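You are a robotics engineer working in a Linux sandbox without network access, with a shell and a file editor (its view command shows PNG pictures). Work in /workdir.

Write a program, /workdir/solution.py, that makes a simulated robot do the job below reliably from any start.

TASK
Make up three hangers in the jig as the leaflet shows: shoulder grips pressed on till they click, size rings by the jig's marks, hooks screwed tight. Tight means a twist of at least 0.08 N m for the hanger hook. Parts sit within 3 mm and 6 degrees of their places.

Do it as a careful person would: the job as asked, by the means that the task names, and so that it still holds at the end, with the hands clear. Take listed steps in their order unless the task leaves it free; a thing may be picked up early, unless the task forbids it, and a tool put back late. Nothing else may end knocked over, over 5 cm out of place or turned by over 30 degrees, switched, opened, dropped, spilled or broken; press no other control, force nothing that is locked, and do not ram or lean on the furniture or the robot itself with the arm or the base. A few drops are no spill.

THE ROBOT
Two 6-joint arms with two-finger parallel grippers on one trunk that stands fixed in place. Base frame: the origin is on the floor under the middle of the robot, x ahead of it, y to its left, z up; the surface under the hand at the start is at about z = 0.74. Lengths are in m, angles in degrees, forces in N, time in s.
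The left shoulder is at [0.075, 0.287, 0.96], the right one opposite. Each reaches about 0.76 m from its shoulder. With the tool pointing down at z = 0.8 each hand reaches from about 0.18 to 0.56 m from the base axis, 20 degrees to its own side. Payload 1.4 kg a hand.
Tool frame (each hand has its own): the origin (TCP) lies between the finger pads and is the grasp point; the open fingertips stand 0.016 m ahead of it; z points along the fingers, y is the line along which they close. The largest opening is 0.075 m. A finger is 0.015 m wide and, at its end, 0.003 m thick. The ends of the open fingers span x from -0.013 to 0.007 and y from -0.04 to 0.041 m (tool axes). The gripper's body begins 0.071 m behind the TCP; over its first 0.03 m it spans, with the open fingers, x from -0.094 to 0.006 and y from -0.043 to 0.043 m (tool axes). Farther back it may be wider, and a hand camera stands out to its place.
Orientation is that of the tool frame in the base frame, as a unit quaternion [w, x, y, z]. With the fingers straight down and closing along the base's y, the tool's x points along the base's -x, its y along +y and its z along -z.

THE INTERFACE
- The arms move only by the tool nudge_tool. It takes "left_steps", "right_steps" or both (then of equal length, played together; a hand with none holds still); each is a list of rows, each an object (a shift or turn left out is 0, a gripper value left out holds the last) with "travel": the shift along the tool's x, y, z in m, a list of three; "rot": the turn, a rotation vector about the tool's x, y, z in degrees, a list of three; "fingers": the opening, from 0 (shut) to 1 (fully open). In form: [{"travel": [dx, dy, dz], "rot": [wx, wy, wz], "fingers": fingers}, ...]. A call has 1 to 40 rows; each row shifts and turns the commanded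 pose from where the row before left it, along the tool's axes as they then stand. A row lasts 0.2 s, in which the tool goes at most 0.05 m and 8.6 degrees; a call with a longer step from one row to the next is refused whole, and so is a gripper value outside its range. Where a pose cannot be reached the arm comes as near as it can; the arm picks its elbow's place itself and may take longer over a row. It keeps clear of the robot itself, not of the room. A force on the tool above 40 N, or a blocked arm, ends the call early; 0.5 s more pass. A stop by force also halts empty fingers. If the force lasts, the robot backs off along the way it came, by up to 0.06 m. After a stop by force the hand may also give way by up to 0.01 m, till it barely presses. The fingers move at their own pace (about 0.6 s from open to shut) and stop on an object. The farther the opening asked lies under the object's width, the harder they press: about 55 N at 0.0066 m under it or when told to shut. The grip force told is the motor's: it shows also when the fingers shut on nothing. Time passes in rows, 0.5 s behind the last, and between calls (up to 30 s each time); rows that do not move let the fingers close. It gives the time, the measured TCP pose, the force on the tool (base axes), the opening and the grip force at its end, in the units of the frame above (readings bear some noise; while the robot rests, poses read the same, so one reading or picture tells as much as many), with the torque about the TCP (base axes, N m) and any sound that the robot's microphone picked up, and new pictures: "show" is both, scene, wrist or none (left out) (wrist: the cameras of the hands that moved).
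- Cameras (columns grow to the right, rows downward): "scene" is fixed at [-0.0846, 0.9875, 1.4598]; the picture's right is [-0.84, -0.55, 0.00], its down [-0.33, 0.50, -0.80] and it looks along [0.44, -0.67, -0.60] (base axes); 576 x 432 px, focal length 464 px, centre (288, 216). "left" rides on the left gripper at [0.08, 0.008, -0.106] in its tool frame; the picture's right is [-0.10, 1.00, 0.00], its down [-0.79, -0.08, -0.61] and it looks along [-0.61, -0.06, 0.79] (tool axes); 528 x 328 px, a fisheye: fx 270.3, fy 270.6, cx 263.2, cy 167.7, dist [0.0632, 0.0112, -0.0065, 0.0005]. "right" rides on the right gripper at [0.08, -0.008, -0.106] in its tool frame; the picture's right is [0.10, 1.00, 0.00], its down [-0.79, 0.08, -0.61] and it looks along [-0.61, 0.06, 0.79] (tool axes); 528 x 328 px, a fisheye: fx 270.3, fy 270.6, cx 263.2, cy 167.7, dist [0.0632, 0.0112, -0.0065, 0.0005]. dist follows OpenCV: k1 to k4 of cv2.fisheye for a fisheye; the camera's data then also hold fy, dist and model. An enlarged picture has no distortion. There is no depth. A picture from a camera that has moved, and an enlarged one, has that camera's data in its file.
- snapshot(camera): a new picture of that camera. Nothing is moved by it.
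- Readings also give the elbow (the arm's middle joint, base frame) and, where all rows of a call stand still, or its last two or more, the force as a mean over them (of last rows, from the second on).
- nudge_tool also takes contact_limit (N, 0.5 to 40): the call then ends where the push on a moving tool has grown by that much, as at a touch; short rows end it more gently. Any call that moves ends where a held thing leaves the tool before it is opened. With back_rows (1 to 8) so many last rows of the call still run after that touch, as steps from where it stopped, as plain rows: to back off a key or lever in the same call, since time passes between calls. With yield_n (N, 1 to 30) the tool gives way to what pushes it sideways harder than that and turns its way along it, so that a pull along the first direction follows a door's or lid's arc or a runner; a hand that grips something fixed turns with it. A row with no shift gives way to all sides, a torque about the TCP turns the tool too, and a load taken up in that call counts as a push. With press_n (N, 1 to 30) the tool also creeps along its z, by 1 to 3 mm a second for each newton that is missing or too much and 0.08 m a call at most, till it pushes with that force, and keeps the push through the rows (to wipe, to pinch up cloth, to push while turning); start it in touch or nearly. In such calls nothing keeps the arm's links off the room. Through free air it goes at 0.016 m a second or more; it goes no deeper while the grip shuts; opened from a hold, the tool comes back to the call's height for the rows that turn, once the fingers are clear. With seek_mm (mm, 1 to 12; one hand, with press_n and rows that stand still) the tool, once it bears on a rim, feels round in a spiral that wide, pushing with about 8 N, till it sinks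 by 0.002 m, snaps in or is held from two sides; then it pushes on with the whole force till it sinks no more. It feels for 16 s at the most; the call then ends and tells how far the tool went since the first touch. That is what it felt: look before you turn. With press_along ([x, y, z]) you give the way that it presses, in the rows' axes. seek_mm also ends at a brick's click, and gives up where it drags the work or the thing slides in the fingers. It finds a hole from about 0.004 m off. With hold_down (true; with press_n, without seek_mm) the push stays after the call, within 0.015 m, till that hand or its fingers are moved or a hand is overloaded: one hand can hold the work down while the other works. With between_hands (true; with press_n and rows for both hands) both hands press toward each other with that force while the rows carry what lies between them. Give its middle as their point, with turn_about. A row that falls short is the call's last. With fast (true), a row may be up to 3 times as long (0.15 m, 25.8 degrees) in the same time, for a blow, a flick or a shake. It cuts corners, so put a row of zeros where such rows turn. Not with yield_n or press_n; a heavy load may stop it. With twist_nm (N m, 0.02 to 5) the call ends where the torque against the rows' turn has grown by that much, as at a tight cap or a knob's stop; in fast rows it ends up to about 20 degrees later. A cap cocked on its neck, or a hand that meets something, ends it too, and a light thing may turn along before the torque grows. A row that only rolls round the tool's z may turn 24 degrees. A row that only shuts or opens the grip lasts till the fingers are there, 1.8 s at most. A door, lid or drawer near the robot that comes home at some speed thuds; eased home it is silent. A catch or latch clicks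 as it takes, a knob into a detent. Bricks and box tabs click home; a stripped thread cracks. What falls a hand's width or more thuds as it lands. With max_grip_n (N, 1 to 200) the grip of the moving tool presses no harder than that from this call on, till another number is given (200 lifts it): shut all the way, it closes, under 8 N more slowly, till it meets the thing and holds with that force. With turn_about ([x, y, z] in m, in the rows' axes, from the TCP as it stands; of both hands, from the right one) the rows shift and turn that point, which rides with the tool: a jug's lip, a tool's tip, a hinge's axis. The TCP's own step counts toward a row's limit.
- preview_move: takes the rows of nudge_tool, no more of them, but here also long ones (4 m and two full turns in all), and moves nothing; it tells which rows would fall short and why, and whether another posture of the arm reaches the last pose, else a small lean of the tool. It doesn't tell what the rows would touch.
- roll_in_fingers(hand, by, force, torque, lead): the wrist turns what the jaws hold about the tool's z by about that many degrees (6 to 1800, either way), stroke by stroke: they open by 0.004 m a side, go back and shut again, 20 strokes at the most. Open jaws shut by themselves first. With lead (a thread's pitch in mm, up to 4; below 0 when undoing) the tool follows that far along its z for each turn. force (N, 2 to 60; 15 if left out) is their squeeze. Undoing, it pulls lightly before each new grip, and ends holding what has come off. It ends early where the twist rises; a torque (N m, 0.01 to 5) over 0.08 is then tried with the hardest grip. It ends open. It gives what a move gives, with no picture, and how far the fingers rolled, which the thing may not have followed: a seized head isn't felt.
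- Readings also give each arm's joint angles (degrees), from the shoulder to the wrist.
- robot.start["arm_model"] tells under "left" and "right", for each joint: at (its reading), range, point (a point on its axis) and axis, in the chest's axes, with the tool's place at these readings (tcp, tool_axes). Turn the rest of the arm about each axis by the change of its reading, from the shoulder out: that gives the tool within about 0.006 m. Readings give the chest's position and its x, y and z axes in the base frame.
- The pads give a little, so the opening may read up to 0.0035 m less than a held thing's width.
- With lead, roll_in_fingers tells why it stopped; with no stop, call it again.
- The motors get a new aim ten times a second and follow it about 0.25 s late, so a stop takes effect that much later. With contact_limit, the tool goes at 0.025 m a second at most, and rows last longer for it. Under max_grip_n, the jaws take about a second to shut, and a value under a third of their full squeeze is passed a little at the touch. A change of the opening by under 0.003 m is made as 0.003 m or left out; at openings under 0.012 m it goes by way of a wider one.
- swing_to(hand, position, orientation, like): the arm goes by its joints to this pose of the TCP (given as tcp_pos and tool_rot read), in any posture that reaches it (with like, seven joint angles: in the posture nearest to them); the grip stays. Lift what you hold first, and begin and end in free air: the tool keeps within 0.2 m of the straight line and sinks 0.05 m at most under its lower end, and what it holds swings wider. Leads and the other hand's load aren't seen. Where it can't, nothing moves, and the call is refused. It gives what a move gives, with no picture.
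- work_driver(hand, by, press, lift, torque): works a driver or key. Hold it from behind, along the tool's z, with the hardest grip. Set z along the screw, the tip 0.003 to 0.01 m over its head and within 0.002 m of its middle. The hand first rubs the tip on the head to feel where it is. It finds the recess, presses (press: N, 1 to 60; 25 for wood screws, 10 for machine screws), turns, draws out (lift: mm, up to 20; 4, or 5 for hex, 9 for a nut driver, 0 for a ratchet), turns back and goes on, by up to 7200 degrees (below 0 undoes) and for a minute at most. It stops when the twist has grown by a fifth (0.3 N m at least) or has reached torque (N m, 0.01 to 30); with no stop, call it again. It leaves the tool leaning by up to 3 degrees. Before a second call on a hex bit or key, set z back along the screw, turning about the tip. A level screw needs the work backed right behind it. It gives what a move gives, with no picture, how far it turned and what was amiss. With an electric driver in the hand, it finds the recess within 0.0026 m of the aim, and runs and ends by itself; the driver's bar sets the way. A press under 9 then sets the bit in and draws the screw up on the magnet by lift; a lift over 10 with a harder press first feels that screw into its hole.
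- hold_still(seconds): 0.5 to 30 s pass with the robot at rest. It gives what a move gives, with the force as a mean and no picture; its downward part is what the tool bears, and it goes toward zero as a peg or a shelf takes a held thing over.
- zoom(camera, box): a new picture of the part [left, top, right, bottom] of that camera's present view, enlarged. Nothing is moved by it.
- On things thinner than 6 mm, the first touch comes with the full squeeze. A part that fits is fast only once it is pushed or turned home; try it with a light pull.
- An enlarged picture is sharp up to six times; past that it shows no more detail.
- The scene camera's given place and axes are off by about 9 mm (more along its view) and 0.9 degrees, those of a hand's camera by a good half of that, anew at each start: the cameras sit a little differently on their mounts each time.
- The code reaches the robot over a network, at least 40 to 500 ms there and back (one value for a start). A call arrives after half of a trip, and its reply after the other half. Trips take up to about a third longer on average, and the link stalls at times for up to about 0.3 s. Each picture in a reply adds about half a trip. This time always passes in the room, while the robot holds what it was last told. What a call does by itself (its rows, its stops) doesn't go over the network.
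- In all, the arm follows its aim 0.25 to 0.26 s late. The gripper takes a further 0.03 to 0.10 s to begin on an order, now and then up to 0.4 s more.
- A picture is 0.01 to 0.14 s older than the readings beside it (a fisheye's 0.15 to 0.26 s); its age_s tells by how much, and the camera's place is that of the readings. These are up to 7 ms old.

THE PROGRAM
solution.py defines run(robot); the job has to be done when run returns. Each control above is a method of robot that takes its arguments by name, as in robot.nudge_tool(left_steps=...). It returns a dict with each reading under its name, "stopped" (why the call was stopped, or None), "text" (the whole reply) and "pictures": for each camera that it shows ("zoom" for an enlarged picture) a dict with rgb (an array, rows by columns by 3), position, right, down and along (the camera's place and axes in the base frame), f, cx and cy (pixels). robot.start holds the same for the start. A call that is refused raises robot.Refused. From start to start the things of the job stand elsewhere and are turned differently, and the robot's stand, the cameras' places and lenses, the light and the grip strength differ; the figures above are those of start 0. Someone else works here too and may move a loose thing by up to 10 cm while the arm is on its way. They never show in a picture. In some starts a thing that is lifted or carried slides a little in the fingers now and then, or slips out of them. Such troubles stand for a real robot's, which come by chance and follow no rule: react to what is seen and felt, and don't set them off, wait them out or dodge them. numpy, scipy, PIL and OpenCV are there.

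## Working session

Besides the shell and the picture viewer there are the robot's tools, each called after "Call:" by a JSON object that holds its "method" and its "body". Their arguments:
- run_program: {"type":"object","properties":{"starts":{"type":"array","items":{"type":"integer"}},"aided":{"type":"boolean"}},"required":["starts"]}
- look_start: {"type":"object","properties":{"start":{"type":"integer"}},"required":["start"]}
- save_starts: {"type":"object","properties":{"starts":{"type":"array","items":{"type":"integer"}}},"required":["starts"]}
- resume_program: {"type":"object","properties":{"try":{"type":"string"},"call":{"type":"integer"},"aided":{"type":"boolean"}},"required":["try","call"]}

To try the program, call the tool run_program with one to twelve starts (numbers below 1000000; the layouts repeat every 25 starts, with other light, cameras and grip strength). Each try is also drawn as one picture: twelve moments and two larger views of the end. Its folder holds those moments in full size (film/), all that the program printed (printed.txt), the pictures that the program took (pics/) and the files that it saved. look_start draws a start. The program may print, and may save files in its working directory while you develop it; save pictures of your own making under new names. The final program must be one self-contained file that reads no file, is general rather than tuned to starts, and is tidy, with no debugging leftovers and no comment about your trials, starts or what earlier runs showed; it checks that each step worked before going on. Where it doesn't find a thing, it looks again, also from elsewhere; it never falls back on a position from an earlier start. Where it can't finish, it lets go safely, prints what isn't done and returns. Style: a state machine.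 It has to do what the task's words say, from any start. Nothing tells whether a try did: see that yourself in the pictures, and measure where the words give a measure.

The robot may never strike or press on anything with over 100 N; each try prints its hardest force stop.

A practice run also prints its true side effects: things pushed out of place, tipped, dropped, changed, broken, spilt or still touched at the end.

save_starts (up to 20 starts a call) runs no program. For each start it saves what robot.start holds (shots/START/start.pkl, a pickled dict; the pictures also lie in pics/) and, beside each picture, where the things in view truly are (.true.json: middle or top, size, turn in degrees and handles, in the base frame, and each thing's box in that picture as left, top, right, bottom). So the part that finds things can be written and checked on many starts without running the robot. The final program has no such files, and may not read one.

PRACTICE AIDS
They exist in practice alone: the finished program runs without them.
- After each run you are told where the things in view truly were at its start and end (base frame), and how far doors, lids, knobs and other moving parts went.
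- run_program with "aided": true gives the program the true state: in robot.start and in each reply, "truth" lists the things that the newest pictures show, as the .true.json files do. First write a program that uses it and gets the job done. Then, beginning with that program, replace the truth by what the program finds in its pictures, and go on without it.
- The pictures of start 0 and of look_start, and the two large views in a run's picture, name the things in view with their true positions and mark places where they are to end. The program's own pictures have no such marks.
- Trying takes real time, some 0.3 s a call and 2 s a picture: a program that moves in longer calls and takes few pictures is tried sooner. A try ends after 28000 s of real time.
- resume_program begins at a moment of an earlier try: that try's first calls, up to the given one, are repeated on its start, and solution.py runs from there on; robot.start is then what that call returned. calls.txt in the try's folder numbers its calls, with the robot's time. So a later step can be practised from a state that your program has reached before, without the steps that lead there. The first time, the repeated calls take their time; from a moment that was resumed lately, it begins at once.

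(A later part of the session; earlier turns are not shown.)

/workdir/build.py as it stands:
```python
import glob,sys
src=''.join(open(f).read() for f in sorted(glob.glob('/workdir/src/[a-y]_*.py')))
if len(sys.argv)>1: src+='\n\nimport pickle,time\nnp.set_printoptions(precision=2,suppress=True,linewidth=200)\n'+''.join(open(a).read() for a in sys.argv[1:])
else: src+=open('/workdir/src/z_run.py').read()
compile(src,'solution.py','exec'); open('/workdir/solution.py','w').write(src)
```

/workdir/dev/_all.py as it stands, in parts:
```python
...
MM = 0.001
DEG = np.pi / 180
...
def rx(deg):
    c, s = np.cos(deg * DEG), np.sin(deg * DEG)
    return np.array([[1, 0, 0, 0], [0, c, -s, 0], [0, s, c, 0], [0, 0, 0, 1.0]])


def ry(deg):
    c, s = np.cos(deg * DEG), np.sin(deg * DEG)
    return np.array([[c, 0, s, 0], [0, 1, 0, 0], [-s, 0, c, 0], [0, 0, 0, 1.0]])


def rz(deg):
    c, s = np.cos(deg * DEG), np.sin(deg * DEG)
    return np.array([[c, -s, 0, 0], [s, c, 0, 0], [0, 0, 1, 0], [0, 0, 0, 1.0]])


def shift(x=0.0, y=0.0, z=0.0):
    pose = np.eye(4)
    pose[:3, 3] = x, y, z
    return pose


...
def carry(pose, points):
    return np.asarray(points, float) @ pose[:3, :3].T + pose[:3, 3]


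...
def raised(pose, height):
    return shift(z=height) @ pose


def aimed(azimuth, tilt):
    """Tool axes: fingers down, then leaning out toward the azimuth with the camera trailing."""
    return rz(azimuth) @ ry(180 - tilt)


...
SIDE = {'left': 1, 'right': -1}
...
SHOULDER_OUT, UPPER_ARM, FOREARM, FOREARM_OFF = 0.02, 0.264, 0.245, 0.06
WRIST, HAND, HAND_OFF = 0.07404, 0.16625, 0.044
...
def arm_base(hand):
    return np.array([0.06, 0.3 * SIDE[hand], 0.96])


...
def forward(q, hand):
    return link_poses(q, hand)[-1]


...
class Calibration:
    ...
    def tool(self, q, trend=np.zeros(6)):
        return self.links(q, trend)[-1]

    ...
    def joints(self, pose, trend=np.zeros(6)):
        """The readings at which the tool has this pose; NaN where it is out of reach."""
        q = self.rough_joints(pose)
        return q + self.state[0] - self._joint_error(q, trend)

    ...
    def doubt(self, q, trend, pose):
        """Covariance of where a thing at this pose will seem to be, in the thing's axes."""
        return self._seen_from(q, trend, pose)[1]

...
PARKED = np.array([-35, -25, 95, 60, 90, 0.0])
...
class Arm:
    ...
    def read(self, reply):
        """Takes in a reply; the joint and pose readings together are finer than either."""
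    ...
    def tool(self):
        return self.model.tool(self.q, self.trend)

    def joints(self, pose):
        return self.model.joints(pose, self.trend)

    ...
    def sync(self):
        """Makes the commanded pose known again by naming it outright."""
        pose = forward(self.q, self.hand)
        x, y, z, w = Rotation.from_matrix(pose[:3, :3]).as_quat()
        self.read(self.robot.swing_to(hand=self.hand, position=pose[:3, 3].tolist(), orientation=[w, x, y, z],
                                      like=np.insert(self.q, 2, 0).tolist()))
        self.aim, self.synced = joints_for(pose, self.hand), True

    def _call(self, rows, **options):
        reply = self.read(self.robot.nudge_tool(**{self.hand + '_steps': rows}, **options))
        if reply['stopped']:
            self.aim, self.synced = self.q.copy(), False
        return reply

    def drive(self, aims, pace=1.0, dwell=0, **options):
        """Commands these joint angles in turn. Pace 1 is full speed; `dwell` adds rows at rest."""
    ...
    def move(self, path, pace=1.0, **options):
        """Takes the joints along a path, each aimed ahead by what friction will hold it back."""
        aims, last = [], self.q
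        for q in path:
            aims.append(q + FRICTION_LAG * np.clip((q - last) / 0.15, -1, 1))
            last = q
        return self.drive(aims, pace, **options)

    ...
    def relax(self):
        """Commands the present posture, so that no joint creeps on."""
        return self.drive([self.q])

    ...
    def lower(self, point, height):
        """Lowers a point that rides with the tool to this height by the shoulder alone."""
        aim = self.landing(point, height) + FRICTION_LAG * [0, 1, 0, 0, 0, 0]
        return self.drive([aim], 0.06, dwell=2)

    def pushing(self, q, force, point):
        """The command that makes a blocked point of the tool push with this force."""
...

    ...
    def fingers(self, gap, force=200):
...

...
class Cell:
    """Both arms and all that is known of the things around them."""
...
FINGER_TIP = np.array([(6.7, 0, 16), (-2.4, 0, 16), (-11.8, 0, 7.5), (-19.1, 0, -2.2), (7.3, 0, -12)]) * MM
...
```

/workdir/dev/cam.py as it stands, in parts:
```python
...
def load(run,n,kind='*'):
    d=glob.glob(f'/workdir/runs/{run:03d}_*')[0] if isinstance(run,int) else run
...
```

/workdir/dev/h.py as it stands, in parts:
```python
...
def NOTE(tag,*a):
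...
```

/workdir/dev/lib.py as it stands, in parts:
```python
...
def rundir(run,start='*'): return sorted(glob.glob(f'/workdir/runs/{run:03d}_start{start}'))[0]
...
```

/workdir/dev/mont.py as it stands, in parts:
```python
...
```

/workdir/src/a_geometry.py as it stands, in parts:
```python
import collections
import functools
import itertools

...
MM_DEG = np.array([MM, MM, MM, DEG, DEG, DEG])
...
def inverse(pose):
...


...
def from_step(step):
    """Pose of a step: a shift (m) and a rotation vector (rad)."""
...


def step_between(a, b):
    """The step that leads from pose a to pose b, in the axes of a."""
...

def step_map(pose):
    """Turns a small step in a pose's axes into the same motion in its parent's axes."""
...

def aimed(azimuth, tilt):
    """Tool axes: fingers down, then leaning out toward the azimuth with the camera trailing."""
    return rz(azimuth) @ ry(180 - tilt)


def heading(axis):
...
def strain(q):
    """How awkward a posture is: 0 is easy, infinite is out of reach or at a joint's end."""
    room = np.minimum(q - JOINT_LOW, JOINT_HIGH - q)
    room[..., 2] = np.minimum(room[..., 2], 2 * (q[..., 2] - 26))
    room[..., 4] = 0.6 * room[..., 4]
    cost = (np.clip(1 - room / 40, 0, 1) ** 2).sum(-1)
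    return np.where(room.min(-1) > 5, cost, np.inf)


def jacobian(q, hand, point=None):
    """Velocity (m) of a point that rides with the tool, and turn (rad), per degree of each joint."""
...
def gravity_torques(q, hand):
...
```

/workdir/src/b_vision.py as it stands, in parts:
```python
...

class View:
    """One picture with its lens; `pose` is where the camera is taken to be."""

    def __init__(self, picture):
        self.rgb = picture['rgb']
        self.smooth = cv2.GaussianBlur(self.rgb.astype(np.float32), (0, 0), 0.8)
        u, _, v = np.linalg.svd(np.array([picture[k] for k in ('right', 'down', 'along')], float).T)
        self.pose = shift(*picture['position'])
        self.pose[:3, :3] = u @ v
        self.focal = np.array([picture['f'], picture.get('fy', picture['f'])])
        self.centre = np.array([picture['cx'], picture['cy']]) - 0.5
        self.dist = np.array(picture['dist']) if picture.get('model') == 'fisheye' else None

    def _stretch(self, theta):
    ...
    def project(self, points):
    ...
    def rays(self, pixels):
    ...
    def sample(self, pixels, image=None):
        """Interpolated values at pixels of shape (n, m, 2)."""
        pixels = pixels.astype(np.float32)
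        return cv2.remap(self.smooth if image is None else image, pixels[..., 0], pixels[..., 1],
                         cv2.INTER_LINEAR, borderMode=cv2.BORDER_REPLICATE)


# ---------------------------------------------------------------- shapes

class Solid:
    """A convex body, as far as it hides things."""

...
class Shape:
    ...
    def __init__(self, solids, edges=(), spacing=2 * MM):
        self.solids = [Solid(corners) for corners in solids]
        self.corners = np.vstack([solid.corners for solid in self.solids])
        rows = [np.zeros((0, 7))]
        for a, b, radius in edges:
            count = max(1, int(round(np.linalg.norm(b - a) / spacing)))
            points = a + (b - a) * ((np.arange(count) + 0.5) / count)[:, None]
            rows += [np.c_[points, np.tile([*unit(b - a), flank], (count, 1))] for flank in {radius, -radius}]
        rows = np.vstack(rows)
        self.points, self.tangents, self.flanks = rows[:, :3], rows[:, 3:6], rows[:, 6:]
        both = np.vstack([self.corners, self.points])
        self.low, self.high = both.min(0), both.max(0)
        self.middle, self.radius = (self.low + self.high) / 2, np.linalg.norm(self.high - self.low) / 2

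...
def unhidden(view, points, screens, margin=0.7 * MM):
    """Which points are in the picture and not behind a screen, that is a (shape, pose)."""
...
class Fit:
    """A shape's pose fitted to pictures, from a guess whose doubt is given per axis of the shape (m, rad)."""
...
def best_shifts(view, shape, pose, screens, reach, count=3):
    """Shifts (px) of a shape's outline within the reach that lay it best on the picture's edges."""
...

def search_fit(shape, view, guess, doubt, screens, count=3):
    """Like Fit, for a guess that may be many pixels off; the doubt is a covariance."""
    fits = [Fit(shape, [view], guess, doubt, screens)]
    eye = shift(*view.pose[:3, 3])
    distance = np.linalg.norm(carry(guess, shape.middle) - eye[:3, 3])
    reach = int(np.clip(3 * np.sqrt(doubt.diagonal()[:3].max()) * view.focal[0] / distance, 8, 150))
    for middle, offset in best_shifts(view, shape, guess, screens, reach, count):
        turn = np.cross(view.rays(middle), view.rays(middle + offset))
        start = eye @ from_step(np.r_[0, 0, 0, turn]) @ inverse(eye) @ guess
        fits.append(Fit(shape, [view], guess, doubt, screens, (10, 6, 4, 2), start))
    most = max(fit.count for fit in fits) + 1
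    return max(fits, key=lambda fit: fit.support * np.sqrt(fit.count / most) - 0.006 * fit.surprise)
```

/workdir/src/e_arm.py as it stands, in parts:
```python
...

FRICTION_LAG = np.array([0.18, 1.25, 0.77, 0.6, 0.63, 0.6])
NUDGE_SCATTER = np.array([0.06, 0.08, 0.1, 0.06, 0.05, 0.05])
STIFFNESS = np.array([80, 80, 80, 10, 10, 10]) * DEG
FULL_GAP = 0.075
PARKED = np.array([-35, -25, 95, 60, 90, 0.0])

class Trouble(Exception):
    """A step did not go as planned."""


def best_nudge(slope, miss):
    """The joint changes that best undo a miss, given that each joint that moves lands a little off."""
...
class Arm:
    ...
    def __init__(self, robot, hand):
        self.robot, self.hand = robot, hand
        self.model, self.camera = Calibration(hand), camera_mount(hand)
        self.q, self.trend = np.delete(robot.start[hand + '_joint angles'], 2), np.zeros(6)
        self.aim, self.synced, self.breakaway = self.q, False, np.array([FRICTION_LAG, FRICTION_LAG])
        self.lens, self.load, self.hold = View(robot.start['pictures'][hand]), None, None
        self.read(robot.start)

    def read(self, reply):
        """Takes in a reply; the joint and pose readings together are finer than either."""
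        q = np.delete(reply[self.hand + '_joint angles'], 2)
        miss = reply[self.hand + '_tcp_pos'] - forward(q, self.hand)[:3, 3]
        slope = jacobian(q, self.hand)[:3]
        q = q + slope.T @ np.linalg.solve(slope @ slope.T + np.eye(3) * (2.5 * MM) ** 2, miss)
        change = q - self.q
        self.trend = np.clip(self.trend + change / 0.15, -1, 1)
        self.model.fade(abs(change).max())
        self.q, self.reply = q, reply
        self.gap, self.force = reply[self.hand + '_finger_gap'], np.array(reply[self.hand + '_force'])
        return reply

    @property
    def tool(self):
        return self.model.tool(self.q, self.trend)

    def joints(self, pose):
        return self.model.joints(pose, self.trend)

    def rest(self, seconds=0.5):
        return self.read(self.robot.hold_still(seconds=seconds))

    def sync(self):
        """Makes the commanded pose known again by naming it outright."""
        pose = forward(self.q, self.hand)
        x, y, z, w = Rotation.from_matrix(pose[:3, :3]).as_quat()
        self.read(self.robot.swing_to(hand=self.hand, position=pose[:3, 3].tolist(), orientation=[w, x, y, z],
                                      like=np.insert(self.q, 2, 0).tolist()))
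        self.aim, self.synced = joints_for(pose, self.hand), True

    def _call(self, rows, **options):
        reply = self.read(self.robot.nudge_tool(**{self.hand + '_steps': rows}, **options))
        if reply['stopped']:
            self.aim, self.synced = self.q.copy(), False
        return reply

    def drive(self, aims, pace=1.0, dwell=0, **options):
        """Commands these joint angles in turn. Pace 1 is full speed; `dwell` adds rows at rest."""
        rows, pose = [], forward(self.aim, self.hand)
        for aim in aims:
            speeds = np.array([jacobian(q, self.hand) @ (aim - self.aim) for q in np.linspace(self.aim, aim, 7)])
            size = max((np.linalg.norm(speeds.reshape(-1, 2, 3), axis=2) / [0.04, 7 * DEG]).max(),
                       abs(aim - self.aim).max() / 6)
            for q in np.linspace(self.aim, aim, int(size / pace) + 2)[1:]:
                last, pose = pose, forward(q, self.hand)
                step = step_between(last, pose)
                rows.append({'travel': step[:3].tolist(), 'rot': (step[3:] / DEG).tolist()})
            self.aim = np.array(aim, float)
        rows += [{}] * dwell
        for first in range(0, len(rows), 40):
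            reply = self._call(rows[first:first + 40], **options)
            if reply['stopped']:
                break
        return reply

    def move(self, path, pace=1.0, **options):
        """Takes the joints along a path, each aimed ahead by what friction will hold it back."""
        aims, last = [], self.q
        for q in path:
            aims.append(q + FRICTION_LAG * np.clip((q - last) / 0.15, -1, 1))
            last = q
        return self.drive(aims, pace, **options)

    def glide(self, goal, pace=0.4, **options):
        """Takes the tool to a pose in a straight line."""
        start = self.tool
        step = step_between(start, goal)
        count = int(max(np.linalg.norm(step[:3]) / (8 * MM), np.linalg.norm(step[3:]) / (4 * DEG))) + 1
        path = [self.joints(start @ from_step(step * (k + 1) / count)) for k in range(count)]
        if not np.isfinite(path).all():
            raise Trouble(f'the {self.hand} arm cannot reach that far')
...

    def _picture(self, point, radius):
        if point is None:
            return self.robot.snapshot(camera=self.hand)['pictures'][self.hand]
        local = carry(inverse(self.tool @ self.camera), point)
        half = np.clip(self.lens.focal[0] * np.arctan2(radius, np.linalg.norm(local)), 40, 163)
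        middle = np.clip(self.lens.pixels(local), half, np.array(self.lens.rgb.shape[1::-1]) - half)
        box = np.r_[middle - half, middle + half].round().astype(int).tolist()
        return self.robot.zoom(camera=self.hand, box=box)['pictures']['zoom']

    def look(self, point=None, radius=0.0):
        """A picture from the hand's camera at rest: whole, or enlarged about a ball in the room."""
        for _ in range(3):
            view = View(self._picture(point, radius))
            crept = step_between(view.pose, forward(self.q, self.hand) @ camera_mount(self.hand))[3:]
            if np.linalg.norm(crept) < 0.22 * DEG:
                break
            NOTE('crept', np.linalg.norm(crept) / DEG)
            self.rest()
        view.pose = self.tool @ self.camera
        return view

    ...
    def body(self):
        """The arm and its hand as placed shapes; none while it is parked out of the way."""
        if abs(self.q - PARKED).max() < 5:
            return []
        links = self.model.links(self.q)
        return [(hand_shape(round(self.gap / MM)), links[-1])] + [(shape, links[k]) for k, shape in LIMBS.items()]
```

```bash
cd /workdir/dev && cat > t41.py <<'E'
from lib import *
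from scipy.optimize import least_squares
D=[]
for s in (1,2,3):
    for r in pickle.load(open(rundir(21,s)+'/log.pkl','rb')):
        h,raw=r[0],r[9]; w,x,y,z=raw[h+'_tool_rot']
        D.append((s,h,np.delete(raw[h+'_joint angles'],2),np.array(raw[h+'_tcp_pos']),Rotation.from_quat([x,y,z,w]).as_matrix()))
def fk(q,h,p):
    s=SIDE[h]; p=p*MM
    return shift(.06+p[0],s*(.3+p[1]),.96+p[2])@rz(-s*q[0])@shift(SHOULDER_OUT+p[3],p[4])@ry(q[1])@shift(p[5],0,UPPER_ARM+p[6])@ry(q[2])@shift(-FOREARM_OFF+p[7],0,FOREARM+p[8])@ry(q[3])@shift(p[9],0,WRIST+p[10])@rx(-s*(q[4]-90))@shift(p[11],p[12],HAND+p[13])@rz(-s*q[5])@shift(HAND_OFF+p[14],p[15])
def res(p): return np.concatenate([(fk(q,h,p)[:3,3]-t)/MM for s,h,q,t,R in D]+[p*.1])
r0=res(np.zeros(16))[:-16].reshape(-1,3); print('before',r0.mean(0),r0.std(0))
o=least_squares(res,np.zeros(16)); print(o.x); r=o.fun[:-16].reshape(-1,3); print('after',r.std(0))
for k in range(6): print(D[k*60][:2],r0[k*60:k*60+60].mean(0),r[k*60:k*60+60].mean(0),r[k*60:k*60+60].std(0), [r[k*60+i*12:k*60+i*12+12].mean(0).round(1).tolist() for i in range(5)])
a=np.array([Rotation.from_matrix(R@fk(q,h,o.x)[:3,:3].T).as_rotvec()/DEG for s,h,q,t,R in D]); print(a.mean(0),a.std(0))
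E
python3 t41.py
```

```text
before [ 0.    0.02 -0.01] [0.22 0.26 0.34]
[-0.05  0.02  0.27  0.02  0.01  0.1  -0.06  0.12 -0.03  0.03  0.07  0.03 -0.1   0.01 -0.02  0.08]
after [0.21 0.26 0.34]
(1, 'left') [ 0.03  0.01 -0.05] [ 0.03 -0.01 -0.02] [0.23 0.24 0.3 ] [[0.0, -0.1, -0.0], [0.0, 0.0, -0.0], [0.1, 0.0, 0.0], [-0.0, -0.1, -0.0], [0.0, 0.0, -0.1]]
(1, 'right') [0.01 0.06 0.05] [0.01 0.03 0.05] [0.23 0.21 0.3 ] [[-0.0, -0.0, 0.0], [0.0, 0.1, 0.1], [0.0, -0.0, 0.0], [0.1, 0.1, 0.1], [-0.0, 0.1, 0.1]]
(2, 'left') [0.03 0.01 0.03] [0.02 0.   0.02] [0.19 0.27 0.34] [[-0.0, 0.1, 0.2], [0.0, -0.1, -0.1], [0.0, 0.1, 0.1], [0.1, 0.0, -0.1], [-0.0, -0.0, -0.1]]
(2, 'right') [ 0.02 -0.01 -0.01] [ 0.02 -0.03 -0.  ] [0.24 0.24 0.35] [[0.2, -0.2, 0.1], [0.0, -0.1, 0.0], [-0.0, 0.0, -0.0], [-0.0, 0.1, 0.1], [-0.1, 0.1, -0.2]]
(3, 'left') [-0.02  0.02 -0.02] [-0.03  0.01 -0.02] [0.2  0.31 0.39] [[-0.1, 0.2, -0.1], [0.0, 0.0, -0.1], [-0.0, -0.0, 0.1], [0.0, -0.0, -0.1], [-0.1, -0.0, 0.1]]
(3, 'right') [-0.06  0.04 -0.03] [-0.04  0.   -0.02] [0.18 0.28 0.33] [[0.0, 0.1, 0.0], [-0.1, 0.1, 0.0], [-0.1, -0.1, -0.1], [0.0, 0.1, 0.0], [-0.1, -0.1, -0.1]]
[-0. -0. -0.] [0.05 0.07 0.06]
```

```bash
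cd /workdir/dev && cat > t42.py <<'E'
from lib import *
out=[]
for s in (1,2,3):
    log=pickle.load(open(rundir(21,s)+'/log.pkl','rb'))
    for k in range(10):
        R=log[k*12:k*12+12]; e=np.array([r[7]-r[4] for r in R[1:]]); q=R[0][4]
        out.append((q[2],f'{s}{R[0][0][0]}{k%5} {q.round(0)} {e.mean(0)} {e.std(0)}'))
        if q[2]<43: print(np.array([np.r_[r[5][1:4],r[6][1:4],r[7][1:4],r[8][1:4]] for r in R]))
for o in sorted(out)[:14]: print(o[1])
E
python3 t42.py
```

```text
[[52.58 38.78 66.48 50.61 41.41 64.21 50.68 41.3  65.02 50.68 41.3  65.02]
 [53.38 38.52 66.75 50.62 41.61 65.   50.37 42.07 64.78 50.38 42.17 64.78]
 [52.53 38.72 66.23 50.72 40.81 65.1  50.78 40.71 65.13 50.78 40.71 65.13]
 [48.37 37.12 66.41 48.94 39.91 64.89 48.58 42.41 64.22 48.58 42.41 64.22]
 [53.13 37.45 66.82 50.22 41.62 64.41 50.22 41.62 64.41 50.22 41.62 64.41]
 [47.08 42.05 66.61 48.31 43.92 65.22 47.9  45.41 64.91 47.86 45.5  64.73]
 [52.11 38.49 66.   49.73 41.53 65.31 49.8  41.52 65.33 49.8  41.52 65.33]
 [53.44 38.61 65.97 51.05 41.75 65.33 50.72 43.53 64.82 50.72 43.53 64.82]
 [52.17 39.5  66.84 50.97 41.57 65.48 50.96 41.58 65.6  50.96 41.58 65.6 ]
 [49.06 37.38 64.89 50.29 39.79 64.7  49.96 40.88 64.2  49.93 41.21 64.08]
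 [52.79 37.05 65.78 50.37 40.41 64.43 50.38 40.4  64.41 50.38 40.4  64.41]
 [48.43 34.2  68.81 49.21 36.7  67.09 48.84 38.81 66.58 48.84 38.81 66.58]]
2r3 [ 23.  51.  40.  66.  98. -24.] [ 0.05 -0.93  2.85 -1.01  0.06  0.25] [0.1  0.55 1.01 0.53 0.08 0.05]
1r1 [-14.  47.  49.  57.  88.   7.] [ 0.06  0.29 -0.16  0.2   0.12  0.02] [0.18 0.34 0.73 0.25 0.18 0.09]
3l0 [-15.  43.  51.  54.  89.  14.] [-0.02  0.55 -0.33  0.32 -0.05 -0.02] [0.22 0.31 0.54 0.33 0.12 0.14]
3l3 [ 28.  46.  54.  41. 107. -36.] [-0.15  0.24 -0.02  0.08 -0.17 -0.09] [0.15 0.27 0.29 0.29 0.15 0.18]
2l0 [ 25.  31.  65.  56.  87. -27.] [-0.01  0.06  0.2  -0.09 -0.01 -0.12] [0.12 0.23 0.46 0.28 0.16 0.14]
2l1 [ -4.  37.  65.  65.  90. -23.] [-0.1   0.65 -0.58  0.27 -0.04 -0.13] [0.12 0.19 0.42 0.25 0.12 0.09]
3r2 [ 2. 30. 74. 52. 97. 52.] [-0.02  0.18 -0.    0.2  -0.15 -0.09] [0.24 0.25 0.45 0.35 0.1  0.13]
3l4 [ 19.  39.  74.  21. 109. -15.] [-0.19  0.32 -0.06  0.23 -0.39 -0.04] [0.2  0.31 0.3  0.44 0.22 0.16]
1l4 [  8.  31.  77.  27.  82. -41.] [-0.24  0.18  0.01  0.04 -0.17 -0.16] [0.24 0.25 0.2  0.31 0.13 0.14]
3r1 [ 6. 20. 78. 77. 92.  5.] [-0.03  0.04  0.01  0.14 -0.09 -0.09] [0.22 0.2  0.33 0.2  0.14 0.17]
2r0 [ 35.  32.  80.  12. 117.  -5.] [ 0.03  0.08  0.37 -0.22 -0.05  0.02] [0.09 0.16 0.42 0.29 0.16 0.15]
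1l1 [ -5.  21.  81.  74.  89. -44.] [ 0.04  0.06  0.13  0.05 -0.04 -0.07] [0.19 0.18 0.22 0.15 0.17 0.09]
2l4 [ 27.  21.  84.  35.  87. -39.] [-0.14 -0.11  0.21  0.2  -0.3  -0.19] [0.13 0.19 0.28 0.3  0.22 0.13]
3r0 [  1.  22.  90.  13.  94. -21.] [-0.03  0.14  0.1   0.16 -0.09  0.04] [0.28 0.23 0.34 0.41 0.19 0.17]
```

```bash
cd /workdir
cat > dev/x10.py <<'E'
def run(robot):
    c=Cell(robot); a=c.arms['left']; a.sync(); a.move([PARKED]); a.fingers(0)
    for r,t,mode in((.66,40,'ramp'),(.66,40,'out'),(.60,25,'ramp'),(.66,40,'press'),(.66,40,'fast')):
        az=33; P=arm_base('left')+[r*np.cos(az*DEG),r*np.sin(az*DEG),0]; P[2]=.74
        T=aimed(az,t); tip=FINGER_TIP[carry(T,FINGER_TIP)[:,2].argmin()]; T=shift(*(P-carry(T,tip)))@T
        a.move([a.joints(raised(T,.12)),a.joints(raised(T,.03))]); a.relax()
        for k in range(8):
            z=carry(a.tool,tip)[2]; a.lower(tip,z-.01)
            if z-carry(a.tool,tip)[2]<.003: break
        print(mode,r,t,a.q,carry(a.tool,tip)); f0=a.force; p0=carry(a.tool,tip)
        def show(F,rep): print(' ',F,'tip',(carry(a.tool,tip)-p0)/MM,'f',a.force-f0,'dq',(aim-a.q)[1:4],round(np.linalg.norm(forward(aim,'left')[:3,3]-forward(a.q,'left')[:3,3])/MM),rep['stopped'])
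        if mode in('ramp','out'):
            d=np.array([0,0,-1.])+(.45*np.array([np.cos(az*DEG),np.sin(az*DEG),0]) if mode=='out' else 0)
            for F in range(4,25,2):
                aim=a.pushing(a.q,d*F,tip); rep=a.drive([aim],.5,dwell=2)
                if F%4==0 or rep['stopped']: show(F,rep)
                if rep['stopped']: break
        elif mode=='fast':
            aim=a.pushing(a.q,np.array([0,0,-18.]),tip); rep=a.drive([aim],1,dwell=2); show(18,rep)
        else:
            aim=a.q
            for k in range(3):
                rep=a._call([{}]*25,press_n=20,press_along=(a.tool[:3,:3].T@[0,0,-1]).tolist(),hold_down=True); show(k,rep); print(a.q,rep['text'][:300] if k==2 else '')
            a.synced=False
        if a.synced: a.relax()
        up=a.joints(raised(a.tool,.08)); a.q=up; a.sync(); a.move([a.joints(raised(T,.12))])
E
python3 build.py dev/h.py dev/x10.py
```

```text
(no output)
```

Call:
{"method": "run_program", "body": {"starts": [1]}}

```text
start 1: the program crashed; ended at 5 s after 3 calls; force stops 0; side effects: none; picture: runs/022_start1/film.png
truly, at the start (base frame, m): hanger bar middle [0.6, 0.349, 0.746], turned -178.0 degrees; red size ring middle [0.446, -0.389, 0.747], turned 17.0 degrees; hanger bar middle [0.578, 0.48, 0.746], turned 179.0 degrees; green size ring middle [0.392, -0.306, 0.747], turned 146.0 degrees; hanger bar middle [0.573, -0.203, 0.746], turned -1.0 degrees; yellow size ring middle [0.512, -0.426, 0.747], turned -67.0 degrees; hanger hook middle [0.648, -0.313, 0.794], turned -91.0 degrees; shoulder grip middle [0.385, 0.252, 0.748], turned -84.0 degrees; shoulder grip middle [0.436, 0.238, 0.748], turned 166.0 degrees; hanger hook middle [0.578, -0.312, 0.794], turned -91.0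 degrees; shoulder grip middle [0.443, 0.091, 0.748], turned -126.0 degrees; shoulder grip middle [0.376, 0.093, 0.748], turned -49.0 degrees; hanger hook middle [0.508, -0.312, 0.794], turned -91.0 degrees; shoulder grip middle [0.406, 0.028, 0.748], turned 171.0 degrees; shoulder grip middle [0.397, -0.022, 0.748], turned 70.0 degrees; hook holder middle [0.578, -0.312, 0.751], turned -91.0 degrees
truly, at the end (base frame, m): hanger bar middle [0.6, 0.349, 0.746], turned -178.0 degrees; red size ring middle [0.446, -0.389, 0.747], turned 17.0 degrees; hanger bar middle [0.578, 0.48, 0.746], turned 179.0 degrees; green size ring middle [0.392, -0.306, 0.747], turned 146.0 degrees; hanger bar middle [0.573, -0.203, 0.746], turned -1.0 degrees; yellow size ring middle [0.512, -0.426, 0.747], turned -67.0 degrees; hanger hook middle [0.648, -0.313, 0.794], turned -91.0 degrees; shoulder grip middle [0.385, 0.252, 0.748], turned -84.0 degrees; shoulder grip middle [0.436, 0.238, 0.748], turned 166.0 degrees; hanger hook middle [0.578, -0.312, 0.794], turned -91.0 degrees; shoulder grip middle [0.443, 0.091, 0.748], turned -126.0 degrees; shoulder grip middle [0.376, 0.093, 0.748], turned -49.0 degrees; hanger hook middle [0.508, -0.312, 0.794], turned -91.0 degrees; shoulder grip middle [0.406, 0.028, 0.748], turned 171.0 degrees; shoulder grip middle [0.397, -0.022, 0.748], turned 70.0 degrees; hook holder middle [0.578, -0.312, 0.751], turned -91.0 degrees
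Traceback (most recent call last):
  File "solution.py", line 1489, in run
    a.move([a.joints(raised(T,.12)),a.joints(raised(T,.03))]); a.relax()
    ~~~~~~^^^^^^^^^^^^^^^^^^^^^^^^^^^^^^^^^^^^^^^^^^^^^^^^^^^
  File "solution.py", line 781, in move
    return self.drive(aims, pace, **options)
           ~~~~~~~~~~^^^^^^^^^^^^^^^^^^^^^^^
  File "solution.py", line 763, in drive
    for q in np.linspace(self.aim, aim, int(size / pace) + 2)[1:]:
                                        ~~~^^^^^^^^^^^^^
ValueError: cannot convert float NaN to integer
```

```bash
cd /workdir && python3 - <<'E'
p='dev/x10.py'; s=open(p).read()
s=s.replace("a.move([a.joints(raised(T,.12)),a.joints(raised(T,.03))])","g=a.joints(T); a.move([g-[0,12,0,0,0,0],g-[0,3,0,0,0,0]])")
s=s.replace("up=a.joints(raised(a.tool,.08)); a.q=up; a.sync(); a.move([a.joints(raised(T,.12))])","a.q=a.q-[0,8,0,0,0,0]; a.sync(); a.move([g-[0,12,0,0,0,0]])")
s=s.replace("(.66,40","(.66,44").replace("(.60,25","(.60,28")
open(p,'w').write(s)
E
python3 build.py dev/h.py dev/x10.py
```

```text
(no output)
```

Call:
{"method": "run_program", "body": {"starts": [1], "aided": true}}

```text
start 1: the program ran to its end; ended at 126 s after 65 calls; force stops 0; side effects: none; picture: runs/023_start1/film.png
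truly, at the start (base frame, m): hanger bar middle [0.6, 0.349, 0.746], turned -178.0 degrees; red size ring middle [0.446, -0.389, 0.747], turned 17.0 degrees; hanger bar middle [0.578, 0.48, 0.746], turned 179.0 degrees; green size ring middle [0.392, -0.306, 0.747], turned 146.0 degrees; hanger bar middle [0.573, -0.203, 0.746], turned -1.0 degrees; yellow size ring middle [0.512, -0.426, 0.747], turned -67.0 degrees; hanger hook middle [0.648, -0.313, 0.794], turned -91.0 degrees; shoulder grip middle [0.385, 0.252, 0.748], turned -84.0 degrees; shoulder grip middle [0.436, 0.238, 0.748], turned 166.0 degrees; hanger hook middle [0.578, -0.312, 0.794], turned -91.0 degrees; shoulder grip middle [0.443, 0.091, 0.748], turned -126.0 degrees; shoulder grip middle [0.376, 0.093, 0.748], turned -49.0 degrees; hanger hook middle [0.508, -0.312, 0.794], turned -91.0 degrees; shoulder grip middle [0.406, 0.028, 0.748], turned 171.0 degrees; shoulder grip middle [0.397, -0.022, 0.748], turned 70.0 degrees; hook holder middle [0.578, -0.312, 0.751], turned -91.0 degrees
truly, at the end (base frame, m): hanger bar middle [0.6, 0.349, 0.746], turned -178.0 degrees; red size ring middle [0.446, -0.389, 0.747], turned 17.0 degrees; hanger bar middle [0.578, 0.48, 0.746], turned 179.0 degrees; green size ring middle [0.392, -0.306, 0.747], turned 146.0 degrees; hanger bar middle [0.573, -0.203, 0.746], turned -1.0 degrees; yellow size ring middle [0.512, -0.426, 0.747], turned -67.0 degrees; hanger hook middle [0.648, -0.313, 0.794], turned -91.0 degrees; shoulder grip middle [0.385, 0.252, 0.748], turned -84.0 degrees; shoulder grip middle [0.436, 0.238, 0.748], turned 166.0 degrees; hanger hook middle [0.578, -0.312, 0.794], turned -91.0 degrees; shoulder grip middle [0.443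, 0.091, 0.748], turned -126.0 degrees; shoulder grip middle [0.376, 0.093, 0.748], turned -49.0 degrees; hanger hook middle [0.508, -0.312, 0.794], turned -91.0 degrees; shoulder grip middle [0.406, 0.028, 0.748], turned 171.0 degrees; shoulder grip middle [0.397, -0.022, 0.748], turned 70.0 degrees; address label middle [0.611, 0.87, 0.815], turned -90.0 degrees
 -0.23 -2.  ] f [1.5 2.2 4.6] dq [3.16 1.4  4.6 ] 65 None
  8 tip [-1.96 -0.5  -4.69] f [-0.9 -0.5  8.8] dq [4.92 2.84 7.76] 107 None
  10 tip [-1.24 -0.66 -0.66] f [-5.7 -2.9 -1.4] dq [6.75 2.9  9.75] 135 stopped in row 4 (left hand): the arm was blocked (hand on something outside); the commanded pose is now the measured one
out 0.66 44 [-33.09  72.4   43.23  12.63  90.2    0.  ] [0.63 0.67 0.78]
  4 tip [-13.99  -8.6  -27.47] f [ 1.3  0.9 -0.3] dq [1.62 0.47 0.68] 25 None
  8 tip [-16.48  -9.46 -35.82] f [2.2 1.8 8.4] dq [4.19 2.43 3.27] 80 None
  12 tip [-16.83  -9.48 -37.5 ] f [ 0.5 -0.8 11. ] dq [5.8  3.37 4.33] 109 None
  16 tip [-17.26  -9.67 -39.47] f [-0.6 -0.8 16. ] dq [7.52 3.88 5.7 ] 137 None
  20 tip [-16.67  -9.79 -33.38] f [-4.9 -2.4 -1.5] dq [10.73  3.05  7.69] 173 stopped in row 3 (left hand): the arm was blocked (hand on something outside); the commanded pose is now the measured one
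ramp 0.6 28 [-33.26  73.53  39.39  35.17  90.29  -0.2 ] [0.56 0.63 0.75]
  4 tip [ 0.23  0.23 -1.  ] f [8.2 6.1 4.3] dq [2.47 2.54 2.3 ] 52 None
  8 tip [-1.29 -0.27 -3.79] f [8.3 5.3 7.5] dq [4.84 2.2  5.17] 83 None
  12 tip [-3.69 -1.44 -6.89] f [ 1.5  0.8 10. ] dq [6.69 2.75 7.22] 112 None
  16 tip [-4.76 -0.8  -8.68] f [ 4.7  3.3 15.5] dq [8.03 4.36 8.97] 142 None
  18 tip [-2.23  0.11 -0.95] f [-1.6 -1.8 -3.1] dq [10.38  3.63 10.91] 166 stopped in row 3 (left hand): the arm was blocked (hand on something outside); the commanded pose is now the measured one
press 0.66 44 [-33.24  73.72  45.79  12.59  89.91  -0.1 ] [0.61 0.66 0.75]
  0 tip [ 1.95  1.36 -4.91] f [-11.6  -6.9  16.9] dq [-3.29  6.28 -4.23] 6 None
[-33.27  77.01  39.52  16.81  89.89  -0.1 ] 
  1 tip [ 2.07  1.42 -4.84] f [-10.4  -7.7  15.9] dq [-3.37  6.47 -4.35] 6 None
[-33.26  77.09  39.33  16.93  89.89  -0.1 ] 
  2 tip [ 2.15  1.48 -4.84] f [-9.1 -6.4 16.2] dq [-3.44  6.6  -4.43] 6 None
[-33.27  77.15  39.19  17.01  89.89  -0.1 ] clock: 106.5
left_tcp_pos: [0.6187, 0.6662, 0.7668]
left_tool_rot: [0.379, -0.262, 0.88, 0.113]
left_force: [-14.8, -9.9, 20.5]
left_mean force: [-15.72, -10.07, 20.75]
left_still pressing with: 20
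left_ft_torque: [-0.17, 0.22, -0.02]
left_finger_gap: 0.0
left_grasp_force: 40.4
left_joint angles: [-
fast 0.66 44 [-33.19  74.19  45.18  12.09  90.    -0.1 ] [0.61 0.66 0.75]
  18 tip [-3.03 -1.67 -2.22] f [-3.8 -2.5 -3.1] dq [11.    3.   18.81] 213 stopped in row 8 (left hand): the arm was blocked (hand on something outside); the commanded pose is now the measured one
```

```bash
cd /workdir
cp -r src src_old5 && python3 - <<'E'
def sub(p,a,b,n=1):
    s=open(p).read(); assert s.count(a)>=1,(p,a); open(p,'w').write(s.replace(a,b) if n==0 else s.replace(a,b,n))
p='src/a_geometry.py'
sub(p,"import collections\n","import collections\nimport enum\n")
sub(p,'''def aimed(''','''def levelled(pose):
    """The upright pose with the same place and heading."""
    return shift(*pose[:3, 3]) @ rz(heading(pose[:3, 0]))


def spread(sizes, about=np.eye(4)):
    """The covariance of a step with these doubts (mm, degrees) along the axes of a pose."""
    return step_map(about) @ np.diag((np.array(sizes) * MM_DEG) ** 2) @ step_map(about).T


def aimed(''')
sub(p,'''    room[..., 2] = np.minimum(room[..., 2], 2 * (q[..., 2] - 26))
    room[..., 4] = 0.6 * room[..., 4]
    cost = (np.clip(1 - room / 40, 0, 1) ** 2).sum(-1)
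    return np.where(room.min(-1) > 5, cost, np.inf)''','''    room[..., 4] = 0.6 * room[..., 4]
    cost = (np.clip(1 - room / 40, 0, 1) ** 2).sum(-1) + (np.maximum(54 - q[..., 2], 0) / 13) ** 2
    return np.where((room.min(-1) > 5) & (q[..., 2] > 32), cost, np.inf)''')

p='src/b_vision.py'
sub(p,'''class View:
    """One picture with its lens; `pose` is where the camera is taken to be."""

    def __init__(self, picture):
        self.rgb = picture['rgb']
''','''# Tests on the logarithms of red, green and blue, each taken against that of the bare table.
COLOURS = {'pale': lambda r, g, b: (b - r > 0.11) & (abs(r - g) < 0.35) & (g > -0.9),
           'brown': lambda r, g, b: (r - g > 0.08) & (r - g < 0.65) & (g < -0.35) & (b - g > -0.45),
           'brass': lambda r, g, b: (b - g < -0.25) & (r - g > -0.3) & (r - g < 0.45),
           'yellow': lambda r, g, b: (b - g < -0.35) & (abs(r - g) < 0.3) & (g > -0.9),
           'green': lambda r, g, b: r - g < -0.45,
           'red': lambda r, g, b: r - g > 0.65}


class View:
    """One picture with its lens; `pose` is where the camera is taken to be, `tone` how the table looks to it."""

    def __init__(self, picture, tone=np.zeros(3)):
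        self.rgb, self.tone = picture['rgb'], tone
''')
sub(p,'''borderMode=cv2.BORDER_REPLICATE)

''','''borderMode=cv2.BORDER_REPLICATE)

    def shows(self, colour, pixels):
        """Which pixels, of shape (n, m, 2), have this colour."""
        return COLOURS[colour](*np.moveaxis(np.log(self.sample(pixels) + 6) - self.tone, 2, 0))

''')
sub(p,'''        self.corners = np.vstack([solid.corners for solid in self.solids])
''','''        self.corners = np.vstack([solid.corners for solid in self.solids])
        self.core = np.vstack([0.7 * solid.corners + 0.3 * solid.middle for solid in self.solids])
''')
s=open(p).read(); i=s.index('def search_fit'); s=s[:i]+'''def colour_share(views, thing, pose, screens):
    """How much of a thing at this pose, as far as it is in sight, has the thing's colour."""
    points, hits = carry(pose, thing.shape.core), [[False]]
    for view in views:
        pixels = view.project(points[unhidden(view, points, screens)])
        hits += [view.shows(thing.colour, pixels[None])[0]] if len(pixels) else []
    return np.concatenate(hits).mean()


def search_fit(thing, views, guess, doubt, screens, starts=()):
    """The best Fit for a guess that may be many pixels off; the doubt is a covariance."""
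    fits = [Fit(thing.shape, views, guess, doubt, screens, start=start) for start in (guess, *starts)]
    for view in views:
        eye = shift(*view.pose[:3, 3])
        distance = np.linalg.norm(carry(guess, thing.shape.middle) - eye[:3, 3])
        reach = int(np.clip(3 * np.sqrt(doubt.diagonal()[:3].max()) * view.focal[0] / distance, 8, 150))
        for middle, offset in best_shifts(view, thing.shape, guess, screens, reach):
            turn = np.cross(view.rays(middle), view.rays(middle + offset))
            start = eye @ from_step(np.r_[0, 0, 0, turn]) @ inverse(eye) @ guess
            fit = Fit(thing.shape, [view], guess, doubt, screens, (10, 6, 4, 2), start)
            fits.append(fit if len(views) == 1 else Fit(thing.shape, views, guess, doubt, screens, start=fit.pose))
    most = max(fit.count for fit in fits) + 1
    for fit in fits:
        fit.share = colour_share(views, thing, fit.pose, screens)
        fit.score = fit.support * np.sqrt(fit.count / most) + 0.3 * fit.share - 0.006 * fit.surprise
        fit.good = fit.support > 0.5 and fit.count >= 30 and fit.share > 0.4
    return max(fits, key=lambda fit: fit.score)
'''; open(p,'w').write(s)

p='src/e_arm.py'
s=open(p).read()
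s=s.replace('''FRICTION_LAG = np.array([0.18, 1.25, 0.77, 0.6, 0.63, 0.6])
''','''FRICTION, LOAD_FRICTION = np.array([0.22, 0.38, 0.75, 0.55, 0.63, 0.6]), np.array([0, 0.085, 0, 0.2, 0, 0])
''')
s=s.replace('''PARKED = ''','''SHOULDER = np.eye(6)[1]
PARKED = ''')
s=s.replace('''        self.aim, self.synced, self.breakaway = self.q, False, np.array([FRICTION_LAG, FRICTION_LAG])
        self.lens, self.load, self.hold = View(robot.start['pictures'][hand]), None, None
''','''        self.aim, self.synced, self.stickiness = self.q, False, np.zeros((2, 6))
        self.lens, self.tone = View(robot.start['pictures'][hand]), np.zeros(3)
        self.load, self.hold, self.held_gap = None, None, 0.0
''')
s=s.replace('''        self.q, self.reply = q, reply
        self.gap, self.force = reply[self.hand + '_finger_gap'], np.array(reply[self.hand + '_force'])
        return reply
''','''        self.q, self.gap, self.heard = q, reply[self.hand + '_finger_gap'], str(reply.get('heard') or '')
''')
s=s.replace('''    def joints(self, pose):
        return self.model.joints(pose, self.trend)

    def rest(self, seconds=0.5):
        return self.read(self.robot.hold_still(seconds=seconds))
''','''    @property
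    def parked(self):
        return abs(self.q - PARKED).max() < 5

    def joints(self, pose):
        return self.model.joints(pose, self.trend)

    def friction(self, q):
        """How far each joint trails its command in this posture."""
        return FRICTION + LOAD_FRICTION * abs(gravity_torques(q, self.hand))

    def rest(self):
        self.read(self.robot.hold_still(seconds=0.5))
''')
i=s.index("    def _call("); j=s.index("    def _picture(")
s=s[:i]+'''    def _call(self, rows, **options):
        reply = self.robot.nudge_tool(**{self.hand + '_steps': rows}, **options)
        self.read(reply)
        NOTE('call', self, reply)
        if reply['stopped']:
            self.aim, self.synced = self.q, False
        if self.load is not None and self.gap < self.held_gap / 2:
            lost, self.load = self.load, None
            lost.pose = self.tool @ self.hold
            raise Trouble(f'the {lost.kind} slipped out of the fingers', lost)
        if reply['stopped']:
            raise Trouble(f'the {self.hand} arm {reply["stopped"]}')

    def drive(self, aims, pace=1.0, dwell=0):
        """Commands these joint angles in turn. Pace 1 is full speed; `dwell` adds rows at rest."""
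        if not np.isfinite(aims).all():
            raise Trouble(f'the {self.hand} arm cannot reach that far')
        rows, pose = [], forward(self.aim, self.hand)
        for aim in aims:
            speeds = np.array([jacobian(q, self.hand) @ (aim - self.aim) for q in np.linspace(self.aim, aim, 7)])
            size = max((np.linalg.norm(speeds.reshape(-1, 2, 3), axis=2) / [0.04, 7 * DEG]).max(),
                       abs(aim - self.aim).max() / 6)
            for q in np.linspace(self.aim, aim, int(size / pace) + 2)[1:]:
                last, pose = pose, forward(q, self.hand)
                step = step_between(last, pose)
                rows.append({'travel': step[:3].tolist(), 'rot': (step[3:] / DEG).tolist()})
            self.aim = np.array(aim, float)
        rows += [{}] * dwell
        for first in range(0, len(rows), 40):
            self._call(rows[first:first + 40])

    def move(self, path, pace=1.0, slack=5.0):
        """Takes the joints along a path, each aimed ahead by what friction will hold it back."""
        aims = [q + self.friction(q) * np.clip((q - last) / 0.15, -1, 1) for last, q in zip([self.q, *path], path)]
        self.drive(aims, pace)
        if abs(self.q - path[-1]).max() > slack:
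            self.aim, self.synced = self.q, False
            raise Trouble(f'the {self.hand} arm did not arrive')

    def glide(self, goal, pace=0.4):
        """Takes the tool to a pose in a straight line."""
        start = self.tool
        step = step_between(start, goal)
        count = int(max(np.linalg.norm(step[:3]) / (8 * MM), np.linalg.norm(step[3:]) / (4 * DEG))) + 1
        self.move([self.joints(start @ from_step(step * (k + 1) / count)) for k in range(count)], pace)

    def relax(self):
        """Commands the present posture, so that no joint creeps on."""
        self.drive([self.q])

    def nudge(self, change):
        """Pushes joints just past their friction and lets go again; learns how hard to push."""
        start, way, joints = self.q, np.sign(change), np.arange(6)
        side, friction = (way > 0).astype(int), self.friction(start)
        self.drive([start + change + way * (friction + self.stickiness[side, joints])] * 3 + [start + change])
        short = np.clip(way * (start + change - self.q), -0.4, 0.4)
        stuck = abs(self.q - start) < 0.4 * abs(change)
        self.stickiness[side, joints] += 0.3 * short + 0.06 * stuck
        self.stickiness = np.clip(self.stickiness, -friction, 1.0)

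    def _miss(self, q, goal, point):
        """The shift of a point that rides with the tool, and the turn, from a posture to a goal; in the room's axes."""
        tool = self.model.tool(q, self.trend)
        return np.r_[carry(goal, point) - carry(tool, point), tool[:3, :3] @ step_between(tool, goal)[3:]]

    def _slope(self, q, point):
        return jacobian(q, self.hand, carry(forward(q, self.hand), point))

    def settle(self, goal, tolerance, point=np.zeros(3), tries=8):
        """Nudges single joints till the tool has the goal pose, within a tolerance (mm, degrees) at the point."""
        scale = MM_DEG * tolerance
        for _ in range(tries):
            miss = self._miss(self.q, goal, point) / scale
            if abs(miss).max() <= 1:
                break
            self.nudge(best_nudge(self._slope(self.q, point) / scale[:, None], miss))

    def landing(self, point, height):
        """The readings at which the shoulder alone brings a point that rides with the tool to this height."""
        q = self.q
        for _ in range(3):
            q = q + SHOULDER * (height - carry(self.model.tool(q, self.trend), point)[2]) / self._slope(q, point)[2, 1]
        return q

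    def landing_miss(self, goal, point):
        return self._miss(self.landing(point, carry(goal, point)[2]), goal, point) / MM_DEG

    def line_up(self, goal, tolerance, point, tries=14):
        """Hovers a centimetre over the goal pose, so that the shoulder alone would lower the tool onto it."""
        floor = carry(goal, point)[2]
        for attempt in range(tries):
            miss, q = self.landing_miss(goal, point) / tolerance, self.landing(point, floor)
            slope, change = self._slope(q, point), np.zeros(6)
            if abs(miss).max() > 1:
                level = slope - np.outer(slope[:, 1], slope[2] / slope[2, 1])
                change = best_nudge(level / (MM_DEG * tolerance)[:, None], miss) * (1 - SHOULDER)
            height = carry(self.tool, point)[2] + slope[2] @ change - floor
            if not 5 * MM < height < 16 * MM:
                change = change + SHOULDER * (10.5 * MM - height) / slope[2, 1]
            if not change.any():
                break
            self.nudge(change)
        NOTE('lined', attempt, self.landing_miss(goal, point))

    def lower(self, point, height):
        """Brings a point that rides with the tool to this height by the shoulder alone."""
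        q = self.landing(point, height)
        self.drive([q + SHOULDER * self.friction(q) * np.sign(q - self.q)], 0.06, dwell=2)
        self.relax()

    def deflection(self, force, point):
        """How far beyond the readings the command must lie for a blocked point of the tool to push with a force."""
        spring = self._slope(self.q, point)[:3].T @ force / DEG / STIFFNESS
        return spring + np.clip(spring, -self.friction(self.q), self.friction(self.q))

    def fingers(self, gap, force=200):
        self._call([{'fingers': float(np.clip(gap / FULL_GAP, 0, 1))}], max_grip_n=force)

'''+s[j:]
s=s.replace("view = View(self._picture(point, radius))","view = View(self._picture(point, radius), self.tone)")
s=s.replace("        if abs(self.q - PARKED).max() < 5:\n            return []","        if self.parked:\n            return []")
s=s.replace('''    """A step did not go as planned."""
''','''    """A step did not go as planned; `lost` is a thing whose place is no longer known."""

    def __init__(self, text, lost=None):
        super().__init__(text)
        self.lost = lost
''')
open(p,'w').write(s)
E
rm -f m.png; ls runs/018_start0/pics | head -30; cat dev/t26.py; cat dev/mont.py
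```

```text
747_zoom.json
747_zoom.png
752_zoom.json
752_zoom.png
755_zoom.json
755_zoom.png
759_zoom.json
759_zoom.png
762_zoom.json
762_zoom.png
763_zoom.json
763_zoom.png
766_zoom.json
766_zoom.png
770_zoom.json
770_zoom.png
773_zoom.json
773_zoom.png
780_zoom.json
780_zoom.png
784_zoom.json
784_zoom.png
785_zoom.json
785_zoom.png
788_zoom.json
788_zoom.png
791_zoom.json
791_zoom.png
792_zoom.json
792_zoom.png
from pfit import *
src=open('t23.py').read(); exec(src[src.index('def handeye'):src.index('for st,J0')])
for i in range(12):
    s=pickle.load(open(f'../shots/{i}/start.pkl','rb')); truth={(t['name'],tuple(t['centre'])) for f in glob.glob(f'../shots/{i}/pics/*.true.json') for t in json.load(open(f))['things']}
    for h in('left','right'):
        v=View(s['pictures'][h]); cam=handeye(v,h); c=Calibration(h); q=np.delete(s[h+'_joint angles'],2); tr=np.zeros(6); v.pose=c.tool(q)@cam; scr=(hand_shape(75,False),c.tool(q)); t=time.time()
        G=resting_guesses(v,scr,'jig',(.35,-.1),(.75,.5),3)
        fits=[search_fit(JIG,v,g,resting_doubt(g,.02,4)+c.doubt(q,tr,g),[scr],25) for g,_ in G]
        out=f'{i} {h} '+' '.join(f'{f.support:.2f}({f.pose[0,3]:.3f},{f.pose[1,3]:.3f},{heading(f.pose[:,0]):.0f})' for f in fits)
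        for kind in('bar','grip','ring','holder'):
            out+=' | '+kind
            for g,col in resting_guesses(v,scr,kind,(.18,-.5),(.7,.85),8):
                f=Fit(SHAPES[kind],[v],g,resting_doubt(g,.004,6)+c.doubt(q,tr,g),[scr],(4,3,2)); m=carry(f.pose,SHAPES[kind].middle)
                d=min([np.linalg.norm(m[:2]-p[:2]) for n,p in truth if kind in n and (kind!='ring' or col in n)]+[9])
                out+=f' {f.support:.2f}'+('' if d<.04 else '!')
        print(out,round(time.time()-t,1))
import cv2,sys,glob,numpy as np
def mont(ims,cols,out='/workdir/m.png',scale=1):
    h=max(i.shape[0] for i in ims); w=max(i.shape[1] for i in ims)
    rows=(len(ims)+cols-1)//cols
    M=np.zeros((rows*h,cols*w,3),np.uint8)
    for k,i in enumerate(ims): M[k//cols*h:k//cols*h+i.shape[0],k%cols*w:k%cols*w+i.shape[1]]=i
    if scale!=1: M=cv2.resize(M,None,fx=scale,fy=scale,interpolation=cv2.INTER_AREA if scale<1 else cv2.INTER_CUBIC)
    cv2.imwrite(out,M)
if __name__=='__main__':
    run=glob.glob(f'/workdir/runs/{int(sys.argv[1]):03d}_*')[0]; cols=int(sys.argv[2]); ims=[]
    for a in sys.argv[3:]:
        for f in sorted(glob.glob(f'{run}/pics/{int(a):03d}_*.png')):
            im=cv2.imread(f); cv2.putText(im,a,(4,16),0,0.55,(0,255,255),2); ims.append(im)
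    mont(ims,cols)
```

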